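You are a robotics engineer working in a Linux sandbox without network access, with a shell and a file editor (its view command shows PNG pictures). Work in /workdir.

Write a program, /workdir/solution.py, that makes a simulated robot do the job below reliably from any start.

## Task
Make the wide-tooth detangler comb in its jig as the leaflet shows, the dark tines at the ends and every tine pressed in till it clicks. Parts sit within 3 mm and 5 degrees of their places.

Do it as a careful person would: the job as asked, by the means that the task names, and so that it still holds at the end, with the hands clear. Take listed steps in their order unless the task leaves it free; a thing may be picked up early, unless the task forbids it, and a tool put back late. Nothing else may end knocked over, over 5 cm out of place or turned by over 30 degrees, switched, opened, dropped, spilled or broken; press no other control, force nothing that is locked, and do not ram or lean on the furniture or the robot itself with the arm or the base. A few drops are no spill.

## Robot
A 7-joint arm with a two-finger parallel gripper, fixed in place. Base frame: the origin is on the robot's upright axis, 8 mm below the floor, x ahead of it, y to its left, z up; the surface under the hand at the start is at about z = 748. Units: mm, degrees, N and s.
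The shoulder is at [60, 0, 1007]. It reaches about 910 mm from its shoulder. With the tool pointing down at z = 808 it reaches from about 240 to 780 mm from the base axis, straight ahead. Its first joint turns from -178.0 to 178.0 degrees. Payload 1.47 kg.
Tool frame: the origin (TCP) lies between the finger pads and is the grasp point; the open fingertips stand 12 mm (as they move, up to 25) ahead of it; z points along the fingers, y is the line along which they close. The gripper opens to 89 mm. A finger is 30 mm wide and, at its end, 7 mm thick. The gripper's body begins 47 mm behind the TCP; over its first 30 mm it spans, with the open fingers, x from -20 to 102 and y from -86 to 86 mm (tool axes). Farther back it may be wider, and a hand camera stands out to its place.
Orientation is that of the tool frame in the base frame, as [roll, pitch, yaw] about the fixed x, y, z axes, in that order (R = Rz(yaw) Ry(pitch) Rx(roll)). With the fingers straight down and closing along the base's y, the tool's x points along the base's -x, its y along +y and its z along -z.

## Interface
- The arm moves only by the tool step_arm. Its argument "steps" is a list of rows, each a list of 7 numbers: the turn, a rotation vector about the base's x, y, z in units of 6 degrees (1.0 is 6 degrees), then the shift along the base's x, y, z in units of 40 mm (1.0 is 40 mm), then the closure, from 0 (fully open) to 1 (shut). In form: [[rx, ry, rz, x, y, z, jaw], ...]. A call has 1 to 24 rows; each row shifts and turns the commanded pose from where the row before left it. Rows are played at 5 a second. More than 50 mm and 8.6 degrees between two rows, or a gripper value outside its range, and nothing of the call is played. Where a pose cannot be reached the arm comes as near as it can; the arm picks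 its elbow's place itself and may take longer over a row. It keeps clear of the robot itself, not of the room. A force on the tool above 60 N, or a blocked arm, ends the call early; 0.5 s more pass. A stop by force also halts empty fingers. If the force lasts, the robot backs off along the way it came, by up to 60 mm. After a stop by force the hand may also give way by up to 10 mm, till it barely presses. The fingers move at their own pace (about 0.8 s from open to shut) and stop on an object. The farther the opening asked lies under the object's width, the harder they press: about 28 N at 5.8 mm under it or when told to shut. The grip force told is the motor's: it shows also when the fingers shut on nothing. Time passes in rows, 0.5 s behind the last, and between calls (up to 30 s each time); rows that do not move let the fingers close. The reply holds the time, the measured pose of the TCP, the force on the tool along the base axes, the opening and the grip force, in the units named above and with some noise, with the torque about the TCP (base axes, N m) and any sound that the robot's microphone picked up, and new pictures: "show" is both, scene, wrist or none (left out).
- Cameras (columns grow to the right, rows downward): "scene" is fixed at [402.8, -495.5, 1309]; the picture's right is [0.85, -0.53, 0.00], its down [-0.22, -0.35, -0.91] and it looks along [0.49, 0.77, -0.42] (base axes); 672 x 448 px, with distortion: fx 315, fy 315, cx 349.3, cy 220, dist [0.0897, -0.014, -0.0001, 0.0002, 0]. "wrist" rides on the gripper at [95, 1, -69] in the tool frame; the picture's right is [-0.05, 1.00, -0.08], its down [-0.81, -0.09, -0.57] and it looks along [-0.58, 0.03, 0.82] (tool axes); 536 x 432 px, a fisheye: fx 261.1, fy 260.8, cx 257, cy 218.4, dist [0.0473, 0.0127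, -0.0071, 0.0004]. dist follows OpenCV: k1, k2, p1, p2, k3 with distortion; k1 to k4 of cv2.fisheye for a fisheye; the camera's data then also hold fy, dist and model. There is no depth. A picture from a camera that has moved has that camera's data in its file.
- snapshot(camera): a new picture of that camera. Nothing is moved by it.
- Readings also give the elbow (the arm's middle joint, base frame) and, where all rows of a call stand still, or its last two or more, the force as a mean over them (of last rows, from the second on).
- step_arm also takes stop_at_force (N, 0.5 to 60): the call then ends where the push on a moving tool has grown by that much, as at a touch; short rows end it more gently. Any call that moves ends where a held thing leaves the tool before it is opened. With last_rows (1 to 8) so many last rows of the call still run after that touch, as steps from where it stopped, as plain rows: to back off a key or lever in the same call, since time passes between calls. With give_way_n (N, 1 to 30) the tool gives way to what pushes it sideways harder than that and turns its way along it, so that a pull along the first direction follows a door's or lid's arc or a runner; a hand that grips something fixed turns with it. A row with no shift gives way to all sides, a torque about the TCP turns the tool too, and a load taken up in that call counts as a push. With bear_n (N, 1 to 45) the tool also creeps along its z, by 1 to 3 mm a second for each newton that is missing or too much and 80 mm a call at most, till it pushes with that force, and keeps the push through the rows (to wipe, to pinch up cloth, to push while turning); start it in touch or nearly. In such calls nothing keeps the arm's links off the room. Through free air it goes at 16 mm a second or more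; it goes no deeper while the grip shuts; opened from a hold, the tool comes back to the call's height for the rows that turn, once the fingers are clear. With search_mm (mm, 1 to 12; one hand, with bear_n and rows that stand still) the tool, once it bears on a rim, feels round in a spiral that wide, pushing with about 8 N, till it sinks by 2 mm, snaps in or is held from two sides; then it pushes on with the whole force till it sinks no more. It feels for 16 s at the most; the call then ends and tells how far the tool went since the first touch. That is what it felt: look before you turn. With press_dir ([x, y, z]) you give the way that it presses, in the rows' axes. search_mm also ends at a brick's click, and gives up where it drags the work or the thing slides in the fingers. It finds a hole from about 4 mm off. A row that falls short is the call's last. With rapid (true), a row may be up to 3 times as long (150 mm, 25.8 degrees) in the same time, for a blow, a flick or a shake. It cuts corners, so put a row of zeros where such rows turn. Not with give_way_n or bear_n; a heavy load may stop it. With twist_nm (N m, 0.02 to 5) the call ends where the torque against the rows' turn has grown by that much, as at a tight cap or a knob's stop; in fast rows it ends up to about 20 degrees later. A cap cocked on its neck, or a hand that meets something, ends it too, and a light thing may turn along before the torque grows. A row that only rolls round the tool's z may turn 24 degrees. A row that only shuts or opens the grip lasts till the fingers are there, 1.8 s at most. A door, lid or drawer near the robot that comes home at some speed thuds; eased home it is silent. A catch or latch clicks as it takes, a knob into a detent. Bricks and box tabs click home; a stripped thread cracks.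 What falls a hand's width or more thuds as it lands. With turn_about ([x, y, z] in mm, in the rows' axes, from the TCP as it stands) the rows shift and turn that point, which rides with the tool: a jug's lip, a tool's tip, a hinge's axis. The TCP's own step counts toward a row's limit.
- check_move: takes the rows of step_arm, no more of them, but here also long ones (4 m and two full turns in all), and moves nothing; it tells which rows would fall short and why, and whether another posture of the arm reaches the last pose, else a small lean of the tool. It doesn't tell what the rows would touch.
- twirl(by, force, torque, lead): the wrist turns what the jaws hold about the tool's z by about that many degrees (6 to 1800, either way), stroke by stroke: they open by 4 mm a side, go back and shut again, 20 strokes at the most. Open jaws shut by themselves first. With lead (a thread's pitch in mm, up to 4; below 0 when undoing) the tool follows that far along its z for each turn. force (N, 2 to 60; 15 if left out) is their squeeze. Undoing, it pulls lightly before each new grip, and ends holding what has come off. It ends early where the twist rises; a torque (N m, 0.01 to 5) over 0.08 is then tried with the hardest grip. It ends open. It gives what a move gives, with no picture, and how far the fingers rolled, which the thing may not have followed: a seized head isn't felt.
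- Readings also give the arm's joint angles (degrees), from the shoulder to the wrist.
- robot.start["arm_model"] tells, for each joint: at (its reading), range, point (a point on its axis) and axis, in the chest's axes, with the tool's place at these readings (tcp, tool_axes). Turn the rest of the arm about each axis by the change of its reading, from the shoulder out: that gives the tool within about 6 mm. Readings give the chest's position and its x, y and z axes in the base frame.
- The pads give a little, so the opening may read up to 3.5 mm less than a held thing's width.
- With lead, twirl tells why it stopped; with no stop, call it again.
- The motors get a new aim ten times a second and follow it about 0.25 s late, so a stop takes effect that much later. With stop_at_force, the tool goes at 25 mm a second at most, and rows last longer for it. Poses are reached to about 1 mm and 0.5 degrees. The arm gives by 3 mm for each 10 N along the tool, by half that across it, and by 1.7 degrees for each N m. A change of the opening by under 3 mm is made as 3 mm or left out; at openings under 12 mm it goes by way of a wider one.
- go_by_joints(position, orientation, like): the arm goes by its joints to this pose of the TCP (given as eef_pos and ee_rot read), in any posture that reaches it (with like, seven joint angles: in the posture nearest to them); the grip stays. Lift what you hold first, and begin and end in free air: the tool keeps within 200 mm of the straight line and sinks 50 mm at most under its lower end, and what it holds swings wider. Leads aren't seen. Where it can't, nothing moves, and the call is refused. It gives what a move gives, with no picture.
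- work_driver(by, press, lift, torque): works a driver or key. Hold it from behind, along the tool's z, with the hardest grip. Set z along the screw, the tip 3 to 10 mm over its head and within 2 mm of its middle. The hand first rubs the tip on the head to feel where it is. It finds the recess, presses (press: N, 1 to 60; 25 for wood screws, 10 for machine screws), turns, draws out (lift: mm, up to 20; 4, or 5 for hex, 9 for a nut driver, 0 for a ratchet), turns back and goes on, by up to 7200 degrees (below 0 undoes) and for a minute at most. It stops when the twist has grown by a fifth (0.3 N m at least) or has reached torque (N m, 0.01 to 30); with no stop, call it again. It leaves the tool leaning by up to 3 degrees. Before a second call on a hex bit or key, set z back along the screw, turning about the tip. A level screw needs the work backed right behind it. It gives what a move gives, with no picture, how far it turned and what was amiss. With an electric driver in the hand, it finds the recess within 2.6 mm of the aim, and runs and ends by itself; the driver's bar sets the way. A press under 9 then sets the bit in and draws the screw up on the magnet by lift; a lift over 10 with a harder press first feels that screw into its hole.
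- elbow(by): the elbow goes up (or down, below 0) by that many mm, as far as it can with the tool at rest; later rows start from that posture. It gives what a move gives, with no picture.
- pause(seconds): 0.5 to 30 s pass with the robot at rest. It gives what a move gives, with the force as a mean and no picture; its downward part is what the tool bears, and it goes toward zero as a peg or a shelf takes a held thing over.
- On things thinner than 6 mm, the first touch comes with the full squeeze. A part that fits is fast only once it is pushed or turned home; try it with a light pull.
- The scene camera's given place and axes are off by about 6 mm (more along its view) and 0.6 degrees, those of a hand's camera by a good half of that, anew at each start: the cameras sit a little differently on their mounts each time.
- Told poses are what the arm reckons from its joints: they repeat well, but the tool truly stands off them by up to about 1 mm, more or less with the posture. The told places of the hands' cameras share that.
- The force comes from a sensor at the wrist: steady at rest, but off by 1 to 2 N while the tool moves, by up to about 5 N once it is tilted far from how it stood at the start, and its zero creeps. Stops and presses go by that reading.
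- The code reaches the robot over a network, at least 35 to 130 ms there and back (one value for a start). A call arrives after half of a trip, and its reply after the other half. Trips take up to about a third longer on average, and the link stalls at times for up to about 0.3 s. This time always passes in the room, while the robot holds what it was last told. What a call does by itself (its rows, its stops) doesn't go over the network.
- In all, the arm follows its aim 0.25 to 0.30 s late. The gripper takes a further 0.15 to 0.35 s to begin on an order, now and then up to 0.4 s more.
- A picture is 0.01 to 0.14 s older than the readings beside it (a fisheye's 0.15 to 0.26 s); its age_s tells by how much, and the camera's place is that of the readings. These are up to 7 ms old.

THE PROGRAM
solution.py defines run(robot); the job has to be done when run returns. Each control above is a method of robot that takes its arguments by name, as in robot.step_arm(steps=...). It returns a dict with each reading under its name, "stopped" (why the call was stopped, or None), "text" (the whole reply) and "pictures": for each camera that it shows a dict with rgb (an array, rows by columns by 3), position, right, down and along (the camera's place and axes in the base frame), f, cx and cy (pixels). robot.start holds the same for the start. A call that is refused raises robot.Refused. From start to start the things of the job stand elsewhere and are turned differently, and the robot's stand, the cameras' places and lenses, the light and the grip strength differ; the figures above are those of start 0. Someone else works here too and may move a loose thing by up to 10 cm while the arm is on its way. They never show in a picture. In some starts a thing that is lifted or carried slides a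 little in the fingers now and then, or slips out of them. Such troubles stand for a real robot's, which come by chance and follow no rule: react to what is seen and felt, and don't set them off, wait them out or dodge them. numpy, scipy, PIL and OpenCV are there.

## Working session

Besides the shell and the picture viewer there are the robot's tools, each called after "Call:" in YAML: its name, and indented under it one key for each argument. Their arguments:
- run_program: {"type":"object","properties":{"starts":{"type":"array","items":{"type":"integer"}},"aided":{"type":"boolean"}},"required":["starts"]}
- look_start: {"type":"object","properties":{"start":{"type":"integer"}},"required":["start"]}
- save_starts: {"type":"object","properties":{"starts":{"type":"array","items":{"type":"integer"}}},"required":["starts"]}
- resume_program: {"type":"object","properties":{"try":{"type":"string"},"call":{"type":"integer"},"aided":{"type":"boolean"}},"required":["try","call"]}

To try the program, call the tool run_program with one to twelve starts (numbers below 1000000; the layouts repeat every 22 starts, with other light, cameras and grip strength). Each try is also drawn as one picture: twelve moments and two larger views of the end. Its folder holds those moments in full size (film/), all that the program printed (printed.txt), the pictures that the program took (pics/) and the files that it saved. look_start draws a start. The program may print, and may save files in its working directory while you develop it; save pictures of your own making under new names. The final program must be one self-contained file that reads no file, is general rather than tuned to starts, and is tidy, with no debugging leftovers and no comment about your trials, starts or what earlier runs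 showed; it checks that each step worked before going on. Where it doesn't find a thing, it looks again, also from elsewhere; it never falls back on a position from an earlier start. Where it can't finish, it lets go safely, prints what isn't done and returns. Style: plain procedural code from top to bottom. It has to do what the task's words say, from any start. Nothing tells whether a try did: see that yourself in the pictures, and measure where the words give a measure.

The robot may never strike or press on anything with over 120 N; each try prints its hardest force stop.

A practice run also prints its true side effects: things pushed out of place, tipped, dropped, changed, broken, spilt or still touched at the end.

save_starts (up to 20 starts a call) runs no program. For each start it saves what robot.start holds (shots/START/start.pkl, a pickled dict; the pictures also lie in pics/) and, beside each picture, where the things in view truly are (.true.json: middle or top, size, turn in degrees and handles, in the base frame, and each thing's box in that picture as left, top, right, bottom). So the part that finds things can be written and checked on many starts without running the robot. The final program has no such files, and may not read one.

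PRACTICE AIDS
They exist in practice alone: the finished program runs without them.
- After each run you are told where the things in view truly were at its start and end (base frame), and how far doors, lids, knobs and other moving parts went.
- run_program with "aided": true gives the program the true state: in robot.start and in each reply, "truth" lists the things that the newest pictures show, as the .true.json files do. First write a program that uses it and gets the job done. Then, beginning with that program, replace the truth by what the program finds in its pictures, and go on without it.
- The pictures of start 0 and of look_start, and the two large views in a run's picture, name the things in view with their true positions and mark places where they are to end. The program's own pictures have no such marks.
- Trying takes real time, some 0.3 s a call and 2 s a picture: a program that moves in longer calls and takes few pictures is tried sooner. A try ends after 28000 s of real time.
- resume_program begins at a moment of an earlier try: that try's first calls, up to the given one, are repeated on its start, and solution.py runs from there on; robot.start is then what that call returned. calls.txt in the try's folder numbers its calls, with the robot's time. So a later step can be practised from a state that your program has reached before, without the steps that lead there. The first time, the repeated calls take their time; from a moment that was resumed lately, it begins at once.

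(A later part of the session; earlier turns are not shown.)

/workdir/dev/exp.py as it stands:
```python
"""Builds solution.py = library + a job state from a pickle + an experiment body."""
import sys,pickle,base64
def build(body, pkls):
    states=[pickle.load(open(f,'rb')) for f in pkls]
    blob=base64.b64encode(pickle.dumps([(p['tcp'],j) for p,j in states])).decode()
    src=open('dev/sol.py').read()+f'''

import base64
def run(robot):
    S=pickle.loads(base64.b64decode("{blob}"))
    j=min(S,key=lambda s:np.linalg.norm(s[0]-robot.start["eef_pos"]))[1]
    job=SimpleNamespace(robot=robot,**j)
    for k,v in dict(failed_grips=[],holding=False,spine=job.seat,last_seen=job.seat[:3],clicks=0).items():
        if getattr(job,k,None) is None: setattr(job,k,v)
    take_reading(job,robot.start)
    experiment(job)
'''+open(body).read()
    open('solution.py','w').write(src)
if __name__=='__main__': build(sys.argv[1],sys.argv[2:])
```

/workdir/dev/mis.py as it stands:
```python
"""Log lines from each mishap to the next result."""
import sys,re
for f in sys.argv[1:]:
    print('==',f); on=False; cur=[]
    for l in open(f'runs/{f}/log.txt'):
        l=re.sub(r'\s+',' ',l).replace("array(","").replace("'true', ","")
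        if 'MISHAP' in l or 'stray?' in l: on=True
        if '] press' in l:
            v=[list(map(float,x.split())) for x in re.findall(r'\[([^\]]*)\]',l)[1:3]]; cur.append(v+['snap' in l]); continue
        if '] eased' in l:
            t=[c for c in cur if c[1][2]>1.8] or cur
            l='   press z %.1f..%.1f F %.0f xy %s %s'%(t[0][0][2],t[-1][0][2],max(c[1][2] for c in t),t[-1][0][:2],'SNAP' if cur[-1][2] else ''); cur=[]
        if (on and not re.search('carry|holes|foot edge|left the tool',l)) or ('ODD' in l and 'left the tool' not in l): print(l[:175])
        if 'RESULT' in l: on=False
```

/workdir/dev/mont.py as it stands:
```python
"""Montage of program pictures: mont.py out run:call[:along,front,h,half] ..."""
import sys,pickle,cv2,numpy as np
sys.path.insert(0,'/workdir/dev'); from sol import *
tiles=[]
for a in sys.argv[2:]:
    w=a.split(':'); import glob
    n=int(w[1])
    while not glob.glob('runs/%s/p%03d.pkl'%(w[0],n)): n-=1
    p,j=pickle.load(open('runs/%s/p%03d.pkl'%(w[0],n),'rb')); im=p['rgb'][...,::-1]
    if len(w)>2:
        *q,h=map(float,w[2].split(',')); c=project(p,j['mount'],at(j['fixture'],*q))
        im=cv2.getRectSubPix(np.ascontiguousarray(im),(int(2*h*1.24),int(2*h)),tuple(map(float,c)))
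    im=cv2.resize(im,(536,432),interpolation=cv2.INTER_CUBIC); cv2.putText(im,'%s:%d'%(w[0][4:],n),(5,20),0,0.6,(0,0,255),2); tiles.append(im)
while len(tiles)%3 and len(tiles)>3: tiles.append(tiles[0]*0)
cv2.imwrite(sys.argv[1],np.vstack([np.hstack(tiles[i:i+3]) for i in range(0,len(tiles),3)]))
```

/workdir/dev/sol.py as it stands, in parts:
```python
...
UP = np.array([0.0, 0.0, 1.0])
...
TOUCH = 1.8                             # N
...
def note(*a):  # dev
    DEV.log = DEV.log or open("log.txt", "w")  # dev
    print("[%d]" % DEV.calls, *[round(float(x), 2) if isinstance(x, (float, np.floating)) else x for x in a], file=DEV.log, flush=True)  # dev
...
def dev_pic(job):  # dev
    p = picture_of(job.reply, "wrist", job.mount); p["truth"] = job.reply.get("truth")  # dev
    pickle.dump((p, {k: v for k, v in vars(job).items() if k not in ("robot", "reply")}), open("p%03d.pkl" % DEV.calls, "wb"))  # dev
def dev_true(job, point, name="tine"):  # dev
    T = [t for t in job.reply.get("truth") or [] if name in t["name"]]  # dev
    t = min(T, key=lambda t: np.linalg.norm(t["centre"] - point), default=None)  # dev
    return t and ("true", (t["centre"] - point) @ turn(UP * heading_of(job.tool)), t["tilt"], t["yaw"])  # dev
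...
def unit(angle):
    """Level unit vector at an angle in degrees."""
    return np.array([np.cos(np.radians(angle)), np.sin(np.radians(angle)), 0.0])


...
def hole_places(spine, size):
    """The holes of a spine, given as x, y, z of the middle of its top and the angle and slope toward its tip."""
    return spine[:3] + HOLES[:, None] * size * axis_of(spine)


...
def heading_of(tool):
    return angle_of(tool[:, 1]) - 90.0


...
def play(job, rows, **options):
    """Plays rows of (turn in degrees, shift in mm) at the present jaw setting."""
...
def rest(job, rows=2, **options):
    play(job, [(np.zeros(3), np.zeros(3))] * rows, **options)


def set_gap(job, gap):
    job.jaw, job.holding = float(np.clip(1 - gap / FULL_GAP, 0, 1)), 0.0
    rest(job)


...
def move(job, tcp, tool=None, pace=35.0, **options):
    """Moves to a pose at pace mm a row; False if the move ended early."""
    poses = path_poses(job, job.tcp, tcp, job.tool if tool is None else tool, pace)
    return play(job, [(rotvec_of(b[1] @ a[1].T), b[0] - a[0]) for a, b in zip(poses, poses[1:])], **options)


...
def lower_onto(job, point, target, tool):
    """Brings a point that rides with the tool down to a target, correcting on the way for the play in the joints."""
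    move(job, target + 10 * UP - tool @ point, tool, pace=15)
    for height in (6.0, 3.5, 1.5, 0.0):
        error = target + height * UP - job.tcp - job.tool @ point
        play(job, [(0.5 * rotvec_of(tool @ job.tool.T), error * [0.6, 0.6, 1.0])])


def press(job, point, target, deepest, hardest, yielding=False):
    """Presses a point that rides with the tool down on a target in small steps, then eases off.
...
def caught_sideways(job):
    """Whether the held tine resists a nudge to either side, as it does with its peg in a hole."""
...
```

View /tmp/m1.png

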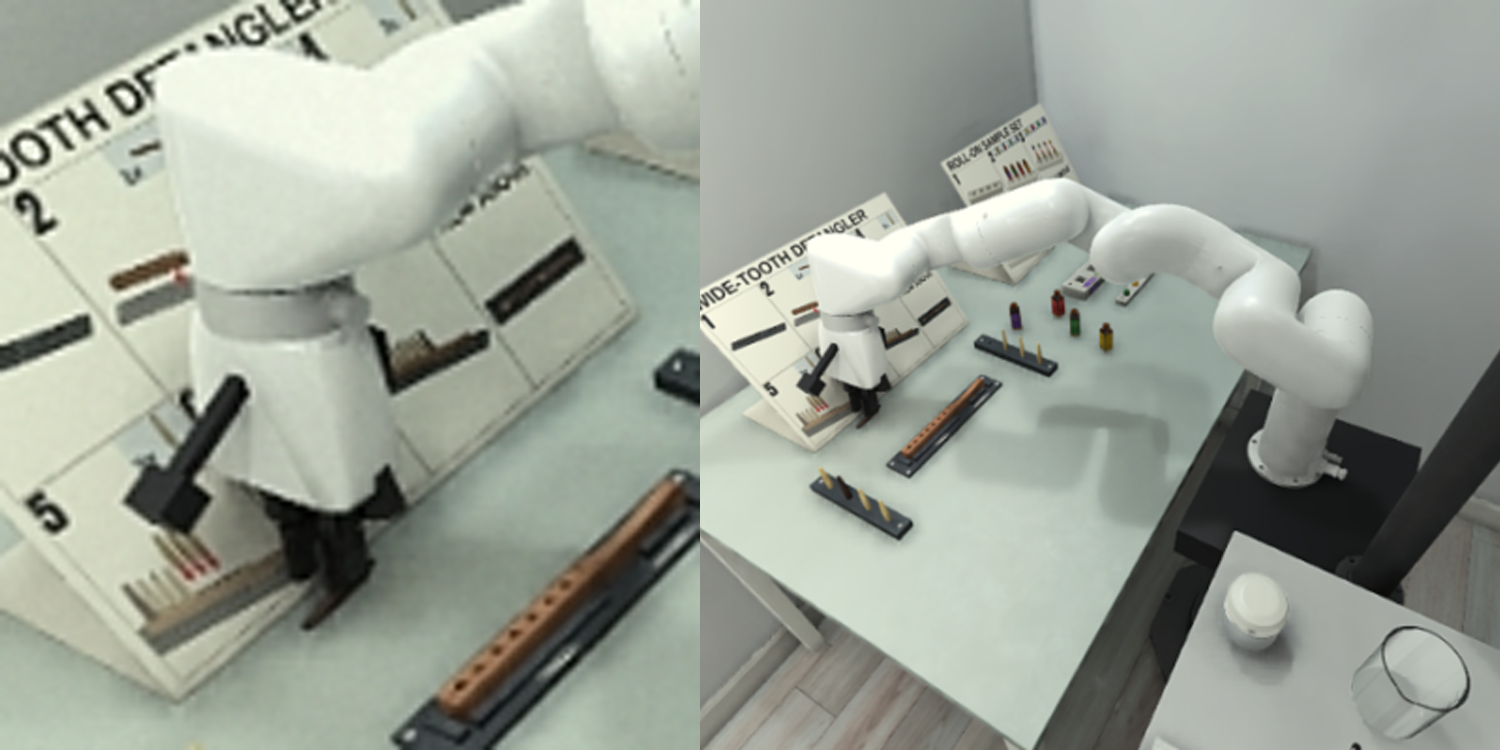

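```bash
cd /workdir && python3 dev/mis.py 029_start24 | grep -vE "contrast|stray\?|ground" | cut -c1-140 | sed -n 1,75p
```

```text
== 029_start24
[88] MISHAP the part slipped out of the fingers [-200. 13. 63.] 
[101] fit tine dark [-199.83 20.73 35.05] [-66.22 -89.86] level 0.26 ([0.5 , 1.13, 1.98]), 0, -94.0) 
[101] flat ease -343.56 
[101] loose grip 5.0 (180, 23.192259449640215, 23, 0, 0, 6.0, 16.7) 
   press z 8.4..-4.2 F 0 xy [-0.04, 0.21] 
[122] gap 10.8 10.86 [ 0.32 0.03 -0.03] 27.6 
[142] fit tine dark [-38.42 81.38 6.01] [202.19 0.6 ] level 0.25 ([-0.18, -0.55, -0.99]), 90, 17.0) 
[142] flat ease -5.89 
[142] loose grip 9.09 (0, 23.192259449640215, 23, 0, 0, 3.3, 5.6) 
   press z -1.7..-1.7 F 2 xy [0.53, -0.2] 
[163] gap 10.8 10.86 [ 0.29 0.1 -0.05] 27.7 
[180] fit tine dark [ 0.01 76.9 5.6 ] [25.82 -1.11] level 0.3 ([ 1.02, 2.26, -1.58]), 90, -160.0) 
[180] flat ease 12.09 
   press z -0.9..-0.9 F 4 xy [0.12, -0.29] 
[199] gap 10.8 10.86 [-1.22 0.75 2.26] 28.4 
[203] foot [0.7 3.05] ([-2.69, -0.41, -2.2 ]), 58, 147.0) 58.0 [ 8.21 0. 45.31] 
   press z 3.1..0.5 F 10 xy [0.07, -0.18] 
[221] nudge [-1.53 1.37 -0.08] 
   press z 5.1..-0.3 F 21 xy [-1.8, 1.01] SNAP
[247] RESULT 0 1 [30.2, 43.2, -10.9, 73.5, 8.5, 64.2, 113.9] 
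[264] MISHAP the part slipped out of the fingers [-18. 55. 80.] 
[276] fit tine light [-50.31 59.81 4.58] [ 0.05 -0.3 ] level 0.39 ([ 0.76, 1.54, -0.55]), 90, -5.0) 
[276] flat ease -7.5 
[276] loose grip 9.09 (0, 23.192259449640215, 21, 0, 0, 3.3, 4.3) 
   press z -0.6..-0.6 F 4 xy [0.05, 0.0] 
[296] gap 9.1 9.17 [-0.28 0.01 2.28] 27.6 
[314] fit tine light [-61.73 76.71 4.83] [35.3 -0.44] level 0.43 ([ 0.33, 0.8 , -0.8 ]), 90, -150.0) 
[314] flat ease 13.86 
   press z -0.5..-0.5 F 5 xy [0.02, -0.08] 
[333] gap 9.1 9.17 [ 0.19 0.8 -0.51] 27.8 
[337] foot [0.2 1.85] ([-0.63, -0.54, -2.05]), 58, -136.0) 58.0 [ 7.27 0. 45.57] 
[354] MISHAP the part slipped out of the fingers [57. 11. 66.] 
[356] ODD 498.5 ['heard: thud'] [6.0, 21.8, 13.0, 111.2, 48.2, 25.3, 99.9] 88.3 
[366] fit tine light [114.3 1.61 37.6 ] [ 4.71 -77.32] level 0.4 ([ 4.32, 4.69, 21.42]), 2, 102.0) 
[366] fit tine light [115.23 1.27 29.81] [-12.02 -78.46] level 0.51 ([ 5.26, 4.98, 29.22]), 2, 102.0) 
[366] fit tine light [106.35 1.9 22.72] [159.98 -46.98] level 0.35 ([-2.17, 0.1 , 36.31]), 2, 102.0) 
[373] fit tine light [113.4 2.23 30.1 ] [ -2.69 -82.28] level 0.44 ([ 3.59, 4.37, 28.93]), 2, 102.0) 
[373] fit tine light [116.27 -0.95 30.23] [ 86.03 -79.94] level 0.41 ([ 7.72, 3.24, 28.8 ]), 2, 102.0) 
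[373] fit tine light [115.33 -0.73 31.06] [ 67.66 -81.6 ] level 0.44 ([ 6.82, 2.92, 27.97]), 2, 102.0) 
[373] fit tine light [98.99 -1.81 12.17] [189.99 -19.96] level 0.57 ([-6.33, -6.84, 46.85]), 2, 102.0) 
[383] fit tine light [113.45 1.98 29.61] [-16.52 -76.15] level 0.42 ([ 4.04, 3.92, 29.42]), 2, 102.0) 
[383] fit tine light [114.59 -1.5 30.28] [112.36 -84.36] level 0.44 ([ 6.72, 1.43, 28.75]), 2, 102.0) 
[393] fit tine light [113.55 1.62 30.56] [185.04 -99.03] level 0.45 ([ 4.02, 3.95, 28.47]), 2, 102.0) 
[393] fit tine light [116.04 -1.15 30.29] [ 76.12 -82.04] level 0.41 ([ 7.62, 3. , 28.74]), 2, 102.0) 
[393] fit tine light [116.18 -1.28 29.99] [ 85.23 -80.73] level 0.45 ([ 7.81, 2.96, 29.03]), 2, 102.0) 
[393] fit tine light [116.33 -1.97 30.25] [ 58.34 -81.04] level 0.56 ([ 8.31, 2.47, 28.78]), 2, 102.0) 
[400] fit tine light [114.89 -2.96 30.27] [-36.34 -92.58] level 0.42 ([ 7.67, 0.61, 28.76]), 2, 102.0) 
[414] fit tine light [-346.59 -94.64 25.12] [143.93 -54.5 ] level 0.77 ([ -7.71, -148.21, 9.91]), 0, -95.0) 
[414] fit tine light [-346.65 -94.33 24.87] [143.84 -53.58] level 0.73 ([ -8.02, -148.18, 10.16]), 0, -95.0) 
[414] fit tine light [-346.9 -93.91 24.3 ] [143.17 -51.35] level 0.71 ([ -8.5 , -148.32, 10.73]), 0, -95.0) 
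[421] fit tine light [-382.64 2.38 44.81] [-29.38 -86.89] level 0.52 ([ -51.3 , -175.62, -9.78]), 0, -95.0) 
[421] fit tine light [-382.82 2.62 44.83] [ 34.49 -88.78] level 0.42 ([ -51.56, -175.76, -9.81]), 0, -95.0) 
[421] fit tine light [-382.33 2.54 44.32] [343.73 -86.63] level 0.27 ([ -51.41, -175.29, -9.3 ]), 0, -95.0) 
[421] fit tine light [-383.14 2.4 44.84] [ 85.72 -89.52] level 0.39 ([ -51.39, -176.11, -9.81]), 0, -95.0) 
[421] fit tine light [-342.69 64.63 54.8 ] [361.1 -62.66] level 0.3 ([-106.73, -126.64, -19.78]), 0, -95.0) 
[428] fit tine light [-348.28 111.22 29.65] [-85.83 -21.95] level 0.45 ([-160.89, -115.57, 5.38]), 0, -95.0) 
[428] fit tine light [-347.66 117.18 21.79] [-74.86 -44.38] level 0.88 ([-166.59, -113.7 , 13.24]), 0, -95.0) 
[435] fit tine light [-345.98 108.1 16.96] [271.39 -11.33] level 0.28 ([-152.11, -120.9 , 18.07]), 0, -95.0) 
[435] fit tine light [-344.35 111.04 9.2 ] [-50.4 -11.41] level 0.87 ([-154.74, -118.79, 25.82]), 0, -95.0) 
[435] fit tine light [-349.84 114.56 25.2 ] [119.13 -29.78] level 0.42 ([-159.13, -123.61, 9.83]), 0, -95.0) 
[435] fit tine light [-352.12 119.46 27.01] [249.61 -61.71] level 0.97 ([-164.35, -125.04, 8.02]), 0, -95.0) 
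[445] fit tine light [-351.73 114.2 34.92] [193.01 -75.28] level 0.45 ([-164.82, -117.9 , 0.11]), 0, -95.0) 
[445] fit tine light [-348.48 110.48 21.68] [275.91 -37.48] level 0.29 ([-160.5 , -115.52, 13.35]), 0, -95.0) 
[445] fit tine light [-350.34 113.69 29.32] [236.2 -69.49] level 0.67 ([-164.03, -116.65, 5.71]), 0, -95.0) 
[445] fit tine light [-383.14 3.12 44.08] [-30.76 -91.23] level 0.48 ([ -63.05, -172.38, -9.06]), 0, -95.0) 
[445] fit tine light [-352.27 114.53 24.57] [-83.23 -48.09] level 0.52 ([-165.27, -118.36, 10.46]), 0, -95.0) 
[445] fit tine light [-383.66 2.34 44.61] [ 46.04 -98.03] level 0.35 ([ -62.41, -173.06, -9.58]), 0, -95.0) 
[445] fit tine light [-342.88 64.19 46.8 ] [-41.53 -85.77] level 0.29 ([-114.08, -119.98, -11.77]), 0, -95.0) 
[452] fit tine light [-345.76 -93.99 24.69] [144.59 -52.42] level 0.75 ([ -8.67, -147.21, 10.34]), 0, -95.0) 
[452] fit tine light [-345.79 -92.94 29.29] [195.99 -73.6 ] level 0.72 ([ -9.69, -146.96, 5.73]), 0, -95.0) 
[452] fit tine light [-346.55 -93.55 24.33] [143.72 -51.73] level 0.72 ([ -9.3 , -147.85, 10.69]), 0, -95.0) 
[459] fit tine light [-383.8 3.81 45.56] [-67.82 -95.15] level 0.47 ([ -57.1 , -175.23, -10.53]), 0, -95.0) 
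[459] fit tine light [-381.41 5.03 44.87] [ 51.77 -79.88] level 0.5 ([ -57.88, -172.66, -9.84]), 0, -95.0) 
[459] fit tine light [-381.59 4.51 44.33] [ 62.23 -78.84] level 0.41 ([ -57.4 , -172.93, -9.31]), 0, -95.0) 
```

```bash
cd /workdir && python3 dev/mis.py 029_start42 029_start26 029_start25 029_start27| grep -E "==|fit tine|ODD|STRAI" | awk '{k=$4 int($6/3) int($7/3); if(k!=p)print; p=k}' | cut -c1-150 | awk '!s[substr($0,index($0,"fit"),22)]++' | head -60; grep -hE "spine (down|rubbed|off)" runs/029_*/log.txt
```

```text
== 029_start42
[120] fit tine light [199.95 60.57 31.93] [ 6.11 -89.08] level 0.41 ([-0.35, 1.15, 3.94]), 0, -84.0) 
[158] fit tine light [152.06 37.31 4.36] [226.9 -0.44] level 0.38 ([-0.04, 0.33, 0.51]), 90, 41.0) 
[196] fit tine light [60.76 76.55 4.37] [56.28 -0.27] level 0.39 ([-0.34, 1.43, 0.5 ]), 90, -130.0) 
[297] fit tine light [-171.96 24.67 4.77] [71.54 -2.37] level 0.38 ([-0.84, 1.11, 0.1 ]), 90, 65.0) 
== 029_start26
[134] fit tine light [92.6 48.92 4.58] [-4.92 -0.78] level 0.41 ([ 1.79, -0.3 , -0.99]), 90, 127.0) 
[173] fit tine light [60.09 74.68 4.52] [57.66 -0.24] level 0.44 ([ 0.37, -0.79, -0.94]), 90, -170.0) 
[266] fit tine light [-147.62 50.45 4.37] [69.89 -0.79] level 0.39 ([ 0.47, -0.63, -0.78]), 90, -158.0) 
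[303] fit tine light [-60.17 77.18 4.35] [18.2 -0.59] level 0.4 ([ 1.39, -0.15, -0.76]), 90, 150.0) 
[339] fit tine light [85.94 29.99 5.4 ] [ 3.4 -1.41] level 0.39 ([ 1.48, -0.78, -1.81]), 90, 135.0) 
[355] fit tine light [86.13 30.22 5.23] [ 3.76 -1.67] level 0.39 ([ 1.48, -0.47, -1.65]), 90, 135.0) 
[396] fit tine light [85.93 29.96 5.47] [ 3.42 -1.28] level 0.38 ([ 1.5 , -0.8 , -1.88]), 90, 135.0) 
[478] fit tine light [85.67 30.03 5.32] [ 4.06 -1.44] level 0.41 ([ 1.31, -0.81, -1.73]), 90, 135.0) 
[526] fit tine light [85.82 29.9 5.63] [ 3.72 -1.97] level 0.39 ([ 1.45, -0.91, -2.05]), 90, 135.0) 
[542] fit tine light [86.01 30.12 5.44] [ 3.67 -1.14] level 0.39 ([ 1.46, -0.62, -1.86]), 90, 135.0) 
[644] fit tine light [85.72 29.78 5.77] [ 3.5 -1.6] level 0.4 ([ 1.55, -0.92, -2.19]), 90, 135.0) 
[660] fit tine light [86.09 30.21 5.26] [ 3.76 -1.39] level 0.39 ([ 1.46, -0.5 , -1.68]), 90, 135.0) 
[742] fit tine light [85.79 29.91 5.62] [ 3.13 -1.82] level 0.4 ([ 1.41, -0.93, -2.03]), 90, 135.0) 
[840] fit tine light [86.06 30.26 5.31] [ 3.47 -1.16] level 0.39 ([ 1.4 , -0.49, -1.72]), 90, 135.0) 
[872] fit tine light [85.99 29.98 5.37] [ 3.85 -2. ] level 0.4 ([ 1.53, -0.74, -1.79]), 90, 135.0) 
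[888] fit tine light [86. 30.1 5.7] [ 3.37 -0.97] level 0.39 ([ 1.46, -0.64, -2.11]), 90, 135.0) 
[904] fit tine light [86.2 29.96 5.48] [ 3.4 -2.03] level 0.39 ([ 1.7 , -0.63, -1.9 ]), 90, 135.0) 
[920] fit tine light [86.08 30.2 5.2 ] [ 3.69 -1.66] level 0.39 ([ 1.46, -0.51, -1.61]), 90, 135.0) 
== 029_start25
[118] fit tine dark [72.47 66.51 5.28] [170.84 -0.82] level 0.27 ([-0.6 , 0.22, 1.19]), 90, 87.0) 
[154] fit tine dark [ 51.99 105.4 5.18] [118.87 -0.75] level 0.28 ([-1.22, 0.51, 1.29]), 90, 35.0) 
[193] fit tine dark [ 61.27 106.92 5.34] [43.78 -1.72] level 0.29 ([-0.02, 0.65, 1.13]), 90, -40.0) 
[228] fit tine dark [126.14 109.84 5.87] [37.01 -1.54] level 0.31 ([0.01, 1.24, 0.6 ]), 90, -47.0) 
[324] fit tine light [60.39 77.09 4.47] [34.06 -0.97] level 0.4 ([-0.02, 0.94, 1. ]), 90, 130.0) 
[394] fit tine light [149.95 199.6 4.39] [344.82 -0.44] level 0.37 ([ 0.13, -0.15, 1.08]), 90, 81.0) 
[434] fit tine light [ 60.83 111.95 4.4 ] [183.82 -0.28] level 0.39 ([-0.26, -0.73, 1.06]), 90, -80.0) 
[612] fit tine light [21.02 -0.63 4.29] [348.34 0.01] level 0.35 ([14.66, 20.42, 29.18]), 90, 90.0) 
[620] fit tine light [-239.69 -5.09 44.12] [360.76 -69.52] level 0.38 ([-26.1 , -33.11, -8.65]), 0, -174.0) 
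[620] fit tine light [-240.72 -2.53 44.21] [ 42.37 -69.2 ] level 0.35 ([-28.84, -33.35, -8.74]), 0, -174.0) 
[620] fit tine light [-330.27 21.45 43.35] [ 88.54 -88.42] level 0.32 ([ -39.12, -123.89, -7.88]), 0, -174.0) 
[620] fit tine light [-240.39 -2.83 44.04] [ 36.83 -69.36] level 0.44 ([-28.46, -33.13, -8.57]), 0, -174.0) 
[632] fit tine light [23.02 0.4 4.34] [552.09 0. ] level 0.38 ([14.92, 22.85, 29.13]), 90, 90.0) 
[646] fit tine light [-397.01 -95.34 15.38] [312.68 -29.74] level 0.78 ([ 49.05, -204.49, 20.09]), 0, -174.0) 
[646] fit tine light [-396.41 -96.08 15.14] [312.63 -28.53] level 0.8 ([ 49.86, -203.98, 20.33]), 0, -174.0) 
[653] fit tine light [-245.42 -0.99 41.82] [ 274.93 -103.12] level 0.4 ([-33.78, -35.52, -6.35]), 0, -174.0) 
[653] fit tine light [-245.56 -1.68 42.09] [ 94.37 -77.01] level 0.37 ([-33.18, -35.89, -6.63]), 0, -174.0) 
[661] fit tine light [-327.57 16.88 44.51] [301.01 -76.23] level 0.48 ([ -19.21, -125.79, -9.04]), 0, -174.0) 
[661] fit tine light [-330.99 19.25 43.59] [ 97.28 -91.86] level 0.28 ([ -22.14, -128.74, -8.12]), 0, -174.0) 
[668] fit tine light [-372.84 114.61 17.29] [307.31 -34.7 ] level 1.02 ([ -99.91, -169.66, 18.18]), 0, -174.0) 
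[668] fit tine light [-374.08 114.48 20.61] [461.94 -38.74] level 0.8 ([ -99.82, -170.91, 14.86]), 0, -174.0) 
[668] fit tine light [-374.85 124.24 25.72] [232.04 -61.46] level 0.87 ([-109.6 , -171.39, 9.74]), 0, -174.0) 
[678] fit tine light [-241.22 -5.36 43.94] [ 10.46 -73.49] level 0.36 ([-28.61, -32.75, -8.47]), 0, -174.0) 
[678] fit tine light [-240.43 -6.01 41.52] [ 15.56 -76.33] level 0.41 ([-27.72, -32.25, -6.05]), 0, -174.0) 
[686] fit tine light [-328.14 22.95 44.69] [ 51.35 -77.46] level 0.61 ([ -27.17, -124.91, -9.22]), 0, -174.0) 
[693] fit tine light [-399.5 -90.76 21.78] [326.92 -47.2 ] level 0.72 ([ 43.21, -206.58, 13.69]), 0, -174.0) 
[693] fit tine light [-394.39 -93.56 17.84] [325.95 -29.26] level 0.63 ([ 46.66, -201.89, 17.63]), 0, -174.0) 
[693] fit tine light [-399.41 -88.35 23.21] [334.83 -51.6 ] level 0.83 ([ 40.83, -206.17, 12.26]), 0, -174.0) 
[700] fit tine light [-374.27 114.04 17.02] [294.86 -33.79] level 0.95 ([-101.89, -169.62, 18.45]), 0, -174.0) 
[700] fit tine light [-371.5 120.07 19.05] [ 44.52 -39.41] level 0.78 ([-107.8 , -166.59, 16.42]), 0, -174.0) 
[700] fit tine light [-375.32 121.33 17.62] [ 76.99 -33.73] level 0.95 ([-109.22, -170.35, 17.85]), 0, -174.0) 
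[760] fit tine light [-16.41 -85.36 4.4 ] [158.38 -0.37] level 0.4 ([-0.45, 0.05, 1.07]), 90, 74.0) 
[799] fit tine light [ 1.08 74.37 4.43] [44.28 -0.66] level 0.39 ([-0.18, -0.12, 1.04]), 90, -40.0) 
[930] fit tine dark [-12.6 69.5 5.42] [23.52 -0.76] level 0.31 ([-0.01, 1.04, 1.05]), 90, 120.0) 
== 029_start27
[45] spine down [0.06 0.18 8.29] [ 0.4 -0.2 -0.9]
[46] spine rubbed [-0.3   0.06  2.18] [-0.4 -1.   2.2]
[60] spine off [ 0.73 -0.2   0.98] [0.02 0.03]
[47] spine down [-0.26  0.3   7.78] [-0.4 -0.3 -0.1]
[48] spine rubbed [-0.21  0.3   2.41] [ 0.5 -0.9  0.5]
[61] spine down [0.11 0.54 8.2 ] [ 0.  -0.6 -0.2]
[62] spine rubbed [-0.12  0.42  2.63] [ 0.1 -1.4  2.2]
[76] spine off [ 0.84 -0.03  0.96] [-0.    0.23]
[47] spine down [-0.04  0.05  8.5 ] [0.  0.2 0. ]
[48] spine rubbed [0.1  0.72 6.29] [ 0.7 -0.2  2.7]
[62] spine down [ 0.72 -0.41  8.33] [0.  0.3 0.8]
[63] spine rubbed [-0.4  -0.04  5.88] [0.3 0.1 2.8]
[76] spine down [0.12 0.08 7.39] [ 0.3  0.  -0.6]
[77] spine rubbed [-0.52  0.01  2.41] [0.8 0.7 2.8]
[92] spine off [-0.01 -0.02  1.25] [-0.2 -0.1]
[49] spine down [-0.91  0.18  2.47] [-0.3 -0.5  0.1]
[50] spine rubbed [-0.86  0.16  1.85] [-2.  -1.4  1.9]
[64] spine off [ 1.02 -0.05  1.22] [ 0.16 -0.01]
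[212] spine down [ 0.46 -0.2   1.6 ] [-0.3  0.1  0.4]
[227] spine off [0.67 0.14 0.88] [-0.02  0.13]
[45] spine down [-0.71  0.09  5.28] [ 0.2 -1.6  0.7]
[46] spine rubbed [-0.46 -0.07  1.72] [ 0.2 -2.5  2.9]
[60] spine off [0.76 0.01 1.12] [-0.18  0.05]
```

```bash
cd /workdir && awk -F'[][]' '$2>=333 && $2<=357' runs/029_start24/log.txt | cut -c1-150; sed -n '351,359p' runs/029_start24/joints.txt; python3 dev/mis.py 029_start24 | grep -vE "contrast|stray\?|ground|fit tine light \[-3" | cut -c1-140 | awk -F'[][]' '$2>=460 && $2<=600' | head -30; python3 dev/mont.py /tmp/m1.png 029_start24:362:80,0,20,80 029_start24:366:80,0,20,80 029_start25:612:20,0,20,80
```

```text
[333] gap 9.1 9.17 [ 0.19  0.8  -0.51] 27.8
[334] carry [90. 50. 77.] 0
[337] holes [-0.62  0.52  0.  ] -0.06 7 ('true', array([-1.35, -0.37, -9.23]), 0, -95.0)
[337] foot edge 0.21
[337] foot [0.2  1.85] ('true', array([-0.63, -0.54, -2.05]), 58, -136.0) 58.0 [ 7.27  0.   45.57]
[344]    press [-0.24 -0.13  2.76] [0. 0. 0.] 9.1 
[345]    press [-0.23 -0.23  1.96] [-0.01  0.06  0.66] 9.1 
[346]    press [-0.07 -0.25  1.5 ] [-0.48  0.82  2.86] 9.1 
[347]    press [ 0.12 -0.19  0.93] [-0.76  0.59  3.96] 9.1 
[348]    press [-0.1  -0.45  0.17] [-0.35  0.53  5.86] 9.1 
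[349]    press [-0.07 -0.46 -0.26] [-0.84  0.39  7.46] 9.1 
[350]    press [ 0.06 -0.35 -0.78] [ 0.28 -0.92  8.86] 9.1 
[351]    press [ 0.1   0.05 -2.24] [ 0.27 -0.72  9.36] 9.1 
[354] ODD 495.0 ['CHAOS the held thing left the tool'] [2.2, 32.3, 19.1, 110.4, 58.1, 16.6, 85.9] 12.7
[354] MISHAP the part slipped out of the fingers [57. 11. 66.]
[356] ODD 498.5 ['heard: thud'] [6.0, 21.8, 13.0, 111.2, 48.2, 25.3, 99.9] 88.3
356 498.5 [6.0, 21.8, 13.0, 111.2, 48.2, 25.3, 99.9] [649.7 231.4 899.3] 57 38 88.3 [ 0.47  0.24 -0.76]
357 500.1 [7.8, 13.9, 9.2, 107.6, 39.5, 35.0, 111.3] [649.8 231.2 988.7] 57 38 88.3 [ 0.3  0.2 -1.1]
358 501.9 [19.8, 26.6, -0.4, 77.7, 0.2, 75.5, 142.9] [631.  202.3 989.4] 57 0 88.3 [ 0.   0.2 -0.6]
359 502.9 [19.8, 26.6, -0.3, 77.7, 0.3, 75.5, 142.8] [630.8 202.8 989. ] 57 0 88.3 [ 0.18  0.3  -0.53]
360 504.1 [16.7, 23.9, 1.9, 93.6, 8.2, 53.6, 136.8] [641.6 217.6 934.3] 57 12 88.3 [ 0.2  0.3 -0.6]
361 505.1 [16.7, 23.9, 1.9, 93.6, 8.2, 53.5, 136.8] [641.6 217.7 934.6] 57 12 88.3 [ 0.16  0.31 -0.47]
362 505.9 [16.7, 23.9, 1.9, 93.1, 8.1, 54.0, 137.0] [642.1 218.8 937.6] 57 12 88.3 [ 0.2  0.1 -0.4]
363 508.7 [13.3, 44.4, 12.2, 57.8, -4.9, 80.3, 65.4] [674.7 239.2 938.5] -222 4 88.3 [-0.1  0.2 -0.6]
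364 509.6 [13.3, 44.4, 12.2, 57.9, -4.9, 80.3, 65.6] [674.6 239.1 938.7] -222 4 88.3 [ 0.2   0.2  -0.39]
[466] TAKE light [700.66 -31.52 755.03] cost 4.8 heading 40.0 tilt 0.0 
[475] gap 9.1 9.17 [ 0.03 0.38 -0.56] 27.7 
[483] foot [0.25 2.45] ([-0.86, -0.38, -0.66]), 20, -137.0) 20.0 [-8.72 0. 42.97] 
[519] ODD 815.8 ['stopped in row 1: the arm was blocked; the commanded pose is now the measured one'] [12.3, 43.5, 13.6, 80.2, -11.0, 55.2, 
[537] nudge [-2.97 -1.77 -3.13] 
[540] MISHAP the part slipped out of the fingers [72. 2. 83.] 
[552] fit tine light [106.06 -33.92 25.2 ] [-89.51 -0.28] level 0.34 ([ 0.76, 0.55, -2.18]), 90, 86.0) 
[552] fit tine light [13.32 -9.73 27.68] [359.84 3.91] level 0.5 ([-87.73, -36.26, -4.65]), 90, 86.0) 
[552] fit tine light [93.09 -1.39 14.32] [ 8.11 22.93] level 0.58 ([-29.24, 18.62, 8.71]), 90, 86.0) 
[552] fit tine light [105.99 -33.91 25.19] [270.24 -0.34] level 0.35 ([ 0.7 , 0.52, -2.16]), 90, 86.0) 
[552] fit tine light [106.13 -33.13 25.08] [270.12 -0.16] level 0.42 ([ 0.34, 1.22, -2.06]), 90, 86.0) 
[559] fit tine light [106.31 -33.87 24.8 ] [-89.57 -0.03] level 0.36 ([ 0.98, 0.68, -1.77]), 90, 86.0) 
[559] fit tine light [112.48 -0.99 30.92] [ 27.04 -69.27] level 0.59 ([-12.01, 31.51, -7.89]), 90, 86.0) 
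[559] fit tine light [111.13 61.67 4.59] [-7.41 -0.7 ] level 0.41 ([ 0.87, 1.51, -0.57]), 90, 167.0) 
[559] flat ease -26.77 
[559] loose grip 9.09 (0, 23.192259449640215, 21, 0, 0, 3.3, 4.4) 
[579] gap 8.9 9.17 [ 0.01 0.13 -0.37] 27.7 
[598] fit tine light [59.88 75.21 4.67] [64.63 -0.85] level 0.42 ([ 0.12, 1.09, -0.65]), 90, -120.0) 
[598] flat ease 12.77 
```

View /tmp/m1.png

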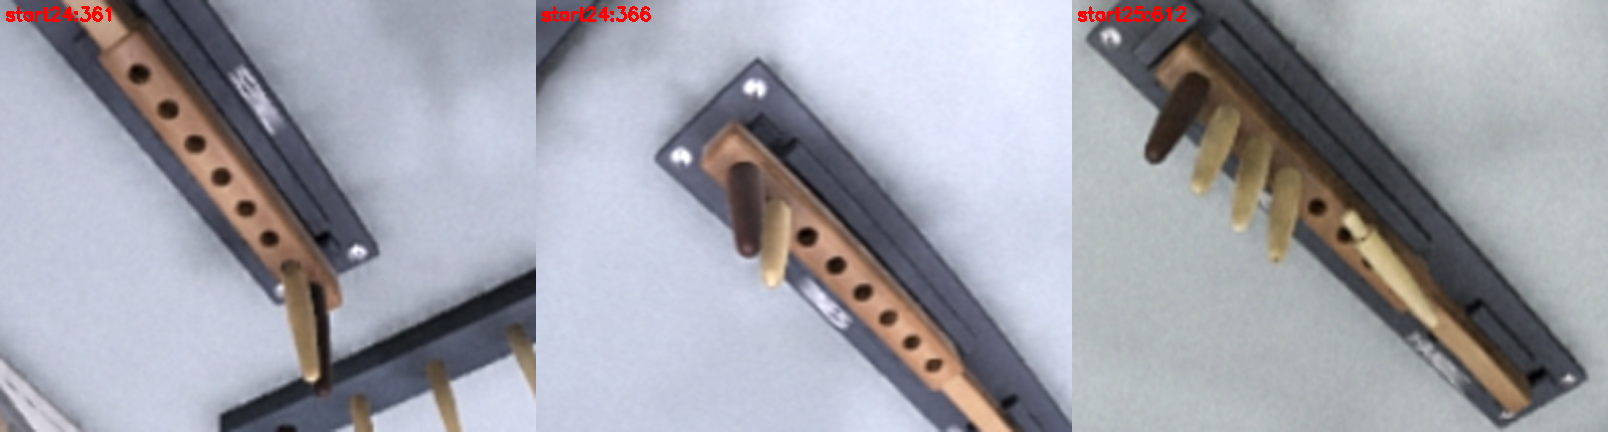

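```bash
cd /workdir && awk -F'[][]' '$2>=154 && $2<=176' runs/029_start22/log.txt | cut -c1-150; cat > dev/x_rel.py <<'EOF'
def experiment(job):
    job.jaw=1.0; hole=hole_places(job.seat,job.size)[0]
    def T(s):
        rest(job,show='wrist'); dev_pic(job); note(s,job.tcp,job.force,dev_true(job,hole))
    T('held'); set_gap(job,22); T('open'); move(job,job.tcp+20*UP); T('up20'); move(job,job.tcp+30*UP); T('up50')
EOF
python3 dev/exp.py dev/x_rel.py runs/029_start22/p154.pkl
```

```text
[154] holes [ 0.68 -0.52  0.  ] -0.05 8 ('true', array([-0.19, -0.54, -8.29]), 0, -90.0)
[154] foot edge 0.52
[154] foot [0.15 1.4 ] ('true', array([-1.4 ,  0.13, -1.32]), 58, -116.0) 58.0 [ 6.7   0.   44.26]
[161]    press [0.18 0.03 4.18] [0. 0. 0.] 10.1 
[162]    press [ 0.31 -0.    2.19] [ 0.   -0.01  0.16] 10.1 
[163]    press [-0.12  0.03  1.28] [-0.3   0.49  1.86] 10.1 
[164]    press [ 0.14 -0.3   0.62] [-0.3   1.49  4.56] 10.1 
[165]    press [ 0.14 -0.2   0.  ] [-0.    1.09  6.06] 10.1 
[166]    press [ 0.28 -0.17 -0.56] [-0.3   1.49  7.76] 10.1 
[167]    press [ 0.24 -0.23 -0.58] [-0.3   0.89  9.76] 10.1 
[168]    eased [-0.69 -0.1   3.26] -1.28 1.87
[171] nudge [-0.79  1.44  0.67]
```

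Call:
resume_program:
  try: "029_start22"
  call: 171
  aided: true

```text
start 22: the program ran to its end; ended at 284 s after 7 calls; force stops 0; side effects: none; picture: runs/031_start22/film.png
truly, at the start (base frame, mm): comb spine middle [504.0, 276.0, 759.0], turned 59.0 degrees; end tine middle [621.0, 418.0, 784.0], turned -90.0 degrees; comb tine middle [541.0, 419.0, 782.0], turned -90.0 degrees; comb tine middle [581.0, 418.0, 782.0], turned -90.0 degrees; comb tine middle [661.0, 418.0, 782.0], turned -90.0 degrees; comb tine middle [539.0, 19.0, 782.0], turned -90.0 degrees; comb tine middle [620.0, 18.0, 782.0], turned -90.0 degrees; comb tine middle [580.0, 18.0, 782.0], turned -90.0 degrees; end tine middle [660.0, 18.0, 784.0], turned -90.0 degrees; jojoba roller bottle middle [457.0, -96.0, 777.0], turned -27.0 degrees; rosemary roller bottle middle [535.0, -106.0, 777.0], turned -147.0 degrees; lavender roller bottle middle [655.0, -65.0, 777.0], turned -141.0 degrees; rosehip roller bottle middle [601.0, -146.0, 777.0], turned -108.0 degrees
truly, at the end (base frame, mm): comb spine middle [601.0, 218.0, 766.0], turned -90.0 degrees; end tine middle [621.0, 418.0, 784.0], turned -90.0 degrees; comb tine middle [541.0, 419.0, 782.0], turned -90.0 degrees; comb tine middle [581.0, 418.0, 782.0], turned -90.0 degrees; comb tine middle [661.0, 418.0, 782.0], turned -90.0 degrees; comb tine middle [539.0, 19.0, 782.0], turned -90.0 degrees; comb tine middle [620.0, 18.0, 782.0], turned -90.0 degrees; comb tine middle [580.0, 18.0, 782.0], turned -90.0 degrees; end tine middle [737.0, 335.0, 753.0], turned 177.0 degrees; comb leaflet middle [837.0, 176.0, 875.0], turned -89.0 degrees; lavender roller bottle middle [655.0, -65.0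, 777.0], turned -141.0 degrees; rosemary roller bottle middle [535.0, -106.0, 777.0], turned -147.0 degrees; jojoba roller bottle middle [457.0, -96.0, 777.0], turned -27.0 degrees
truly, parts that move: dial turns from 0 (shut) to 355 (open) degrees: 0 at the start, 0 to 0 on the way, 0 at the end
```

```bash
cd /workdir && cat runs/031_start22/log.txt; python3 dev/mont.py /tmp/m1.png 031_start22:1:88,0,40,90 031_start22:3:88,0,40,90 031_start22:5:88,0,40,90
```

```text
[1] held [591.2 288.4 813.4] [-1.27 -1.09  4.11] ('true', array([ 1.38, -0.8 , 29.71]), 3, -133.0)
[3] open [591.4 288.8 814.3] [ 0.28 -0.61 -0.79] ('true', array([88.51, 69.56,  7.71]), 0, -90.0)
[5] up20 [591.  288.1 831.7] [ 0.15 -0.61 -0.76] ('true', array([88.51, 69.56,  7.71]), 0, -90.0)
[7] up50 [591.1 287.9 861.6] [ 0.21 -0.49 -0.55] ('true', array([88.51, 69.56,  7.71]), 0, -90.0)
```

View /tmp/m1.png

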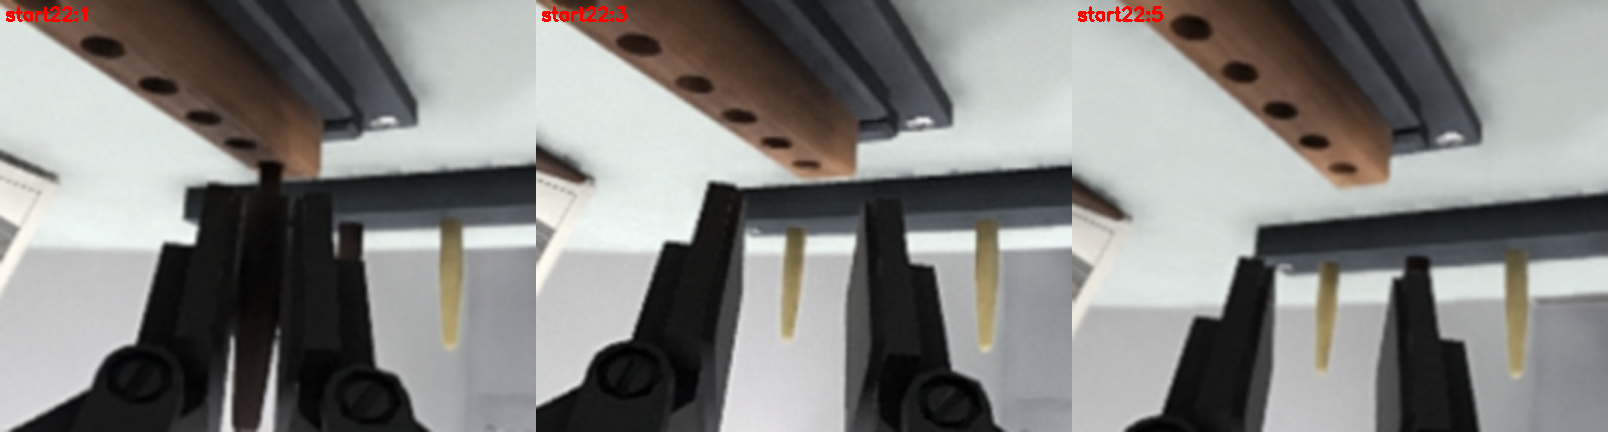

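```bash
cd /workdir && cat > dev/x_rel.py <<'EOF'
def experiment(job):
    job.jaw=1.0; hole=hole_places(job.seat,job.size)[0]
    def T(s):
        rest(job,show='wrist'); note(s,job.tcp-p0,job.force,dev_true(job,hole),job.sounds)
    p0=job.tcp.copy(); tool=job.tool; h=heading_of(tool)
    def rub(radius):
        circles = [radius * min(1, k / 3, (23 - k) / 3) * unit(36 * k) for k in range(24)]
        play(job, [(np.zeros(3), shift) for shift in np.diff(circles, axis=0)], bear_n=3, press_dir=[0,0,-1])
    T('held'); rub(1.6); T('rubbed'); caught_sideways(job)
    for a,l in ((-3,0),(-1.3,1.6),(1,0),(-1.3,0),(-4.5,0),(2.5,0)):
        move(job,job.tcp+12*UP,pace=3); T('up')
        lower_onto(job,np.zeros(3),p0+5*UP+a*unit(h)+l*unit(h+90),tool)
        press(job,np.zeros(3),job.tcp-5*UP,6,lambda w:TOUCH); T('touch %s %s'%(a,l)); rub(1.6); T('   rubbed'); caught_sideways(job)
EOF
python3 dev/exp.py dev/x_rel.py runs/029_start22/p154.pkl
```

```text
(no output)
```

Call:
resume_program:
  try: "029_start22"
  call: 171
  aided: true

```text
start 22: the program ran to its end; ended at 436 s after 122 calls; force stops 0; side effects: comb tooth is still touched; picture: runs/032_start22/film.png
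truly, at the start (base frame, mm): comb spine middle [504.0, 276.0, 759.0], turned 59.0 degrees; end tine middle [621.0, 418.0, 784.0], turned -90.0 degrees; comb tine middle [541.0, 419.0, 782.0], turned -90.0 degrees; comb tine middle [581.0, 418.0, 782.0], turned -90.0 degrees; comb tine middle [661.0, 418.0, 782.0], turned -90.0 degrees; comb tine middle [539.0, 19.0, 782.0], turned -90.0 degrees; comb tine middle [620.0, 18.0, 782.0], turned -90.0 degrees; comb tine middle [580.0, 18.0, 782.0], turned -90.0 degrees; end tine middle [660.0, 18.0, 784.0], turned -90.0 degrees; jojoba roller bottle middle [457.0, -96.0, 777.0], turned -27.0 degrees; rosemary roller bottle middle [535.0, -106.0, 777.0], turned -147.0 degrees; lavender roller bottle middle [655.0, -65.0, 777.0], turned -141.0 degrees; rosehip roller bottle middle [601.0, -146.0, 777.0], turned -108.0 degrees
truly, at the end (base frame, mm): comb spine middle [601.0, 218.0, 766.0], turned -90.0 degrees; end tine middle [621.0, 418.0, 784.0], turned -90.0 degrees; comb tine middle [541.0, 419.0, 782.0], turned -90.0 degrees; comb tine middle [581.0, 418.0, 782.0], turned -90.0 degrees; comb tine middle [661.0, 418.0, 782.0], turned -90.0 degrees; end tine middle [604.0, 311.0, 800.0], turned -137.0 degrees; comb leaflet middle [837.0, 176.0, 875.0], turned -89.0 degrees; rosemary roller bottle middle [535.0, -106.0, 777.0], turned -147.0 degrees; jojoba roller bottle middle [457.0, -96.0, 777.0], turned -27.0 degrees
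```

```bash
cd /workdir && grep -vE "press|eased" runs/032_start22/log.txt | cut -c1-170
```

```text
[1] held [0. 0. 0.] [-1.27 -1.09  4.11] ('true', array([ 1.38, -0.8 , 29.71]), 3, -133.0) 
[3] rubbed [ 0.1 -0.1  0.3] [-0.17 -0.47  2.77] ('true', array([ 1.38, -0.8 , 29.71]), 3, -133.0) 
[6] nudge [-2.03  0.42 -0.83]
[8] up [-0.2  0.2 11. ] [ 0.03 -0.53 -0.76] ('true', array([ 1.38, -0.8 , 40.71]), 3, -133.0) 
[19] touch -3 0 [-1.4 -2.7  1.9] [-0.05 -0.68 -0.15] ('true', array([-2.2 , -0.45, 31.71]), 3, -133.0) 
[21]    rubbed [-0.9 -2.7  1.6] [-0.5  -0.63  2.59] ('true', array([-1.73, -1.33, 31.71]), 7, -133.0) 
[24] nudge [-0.48  0.69 -0.57]
[26] up [-1.6 -3.1 12.9] [ 0.11 -0.42 -0.75] ('true', array([-2.2 , -0.45, 42.71]), 8, -133.0) 
[38] touch -1.3 1.6 [-1.1  0.8  2.3] [ 0.06 -0.74 -0.04] ('true', array([ 1.79,  0.56, 31.71]), 9, -133.0) 
[40]    rubbed [-1.1  0.4  2. ] [ 0.3  -0.52  2.24] ('true', array([ 0.91,  0.09, 31.71]), 12, -133.0) 
[43] nudge [-1.75  0.76 -0.33]
[45] up [-1.3  0.4 12.2] [ 0.05 -0.45 -0.58] ('true', array([ 1.79,  0.56, 41.71]), 13, -133.0) 
[57] touch 1 0 [0.5 0.2 1.5] [ 0.1  -0.79  0.04] ('true', array([ 1.85, -1.68, 30.71]), 13, -133.0) 
[59]    rubbed [1.8 0.6 1.1] [ 0.31 -1.29  2.74] ('true', array([ 2.33, -2.56, 30.71]), 16, -133.0) 
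[62] nudge [-0.89  0.81 -0.43]
[64] up [ 1.   0.4 12.5] [ 0.28 -0.65 -0.63] ('true', array([ 2.74, -1.21, 42.71]), 16, -133.0) 
[76] touch -1.3 0 [-0.9 -1.1  0.8] [ 0.28 -0.67 -0.22] ('true', array([ 0.03, -0.39, 30.71]), 17, -133.0) 
[78]    rubbed [-0.7 -0.9 -0.2] [ 0.08 -0.55  2.55] ('true', array([ 0.91,  0.09, 29.71]), 23, -133.0) 
[81] nudge [-0.93  1.13 -0.29]
[83] up [-1.1 -1.3 11.1] [ 0.37 -0.41 -0.46] ('true', array([ 0.03, -0.39, 41.71]), 24, -133.0) 
[96] touch -4.5 0 [-0.9 -3.3 -0.4] [ 0.17 -0.44  0.25] ('true', array([-1.74, -1.32, 29.71]), 25, -133.0) 
[98]    rubbed [-1.1 -3.6 -2.4] [0.39 0.21 2.35] ('true', array([-1.74, -1.33, 27.71]), 32, -135.0) 
[101] nudge [-0.81  1.97 -0.08]
[103] up [-1.8 -3.1  9.1] [ 0.25 -0.59 -0.44] ('true', array([-0.85, -0.86, 39.71]), 33, -135.0) 
[117] touch 2.5 0 [ 1.4  1.9 -2.6] [ 0.08 -0.75 -0.1 ] ('true', array([ 4.97, -1.16, 27.71]), 33, -135.0) 
[119]    rubbed [ 2.3  2.1 -4.4] [ 0.8  -0.34  3.47] ('true', array([ 5.44, -2.03, 25.71]), 39, -136.0) 
[122] nudge [-1.3   0.35 -0.45]
```

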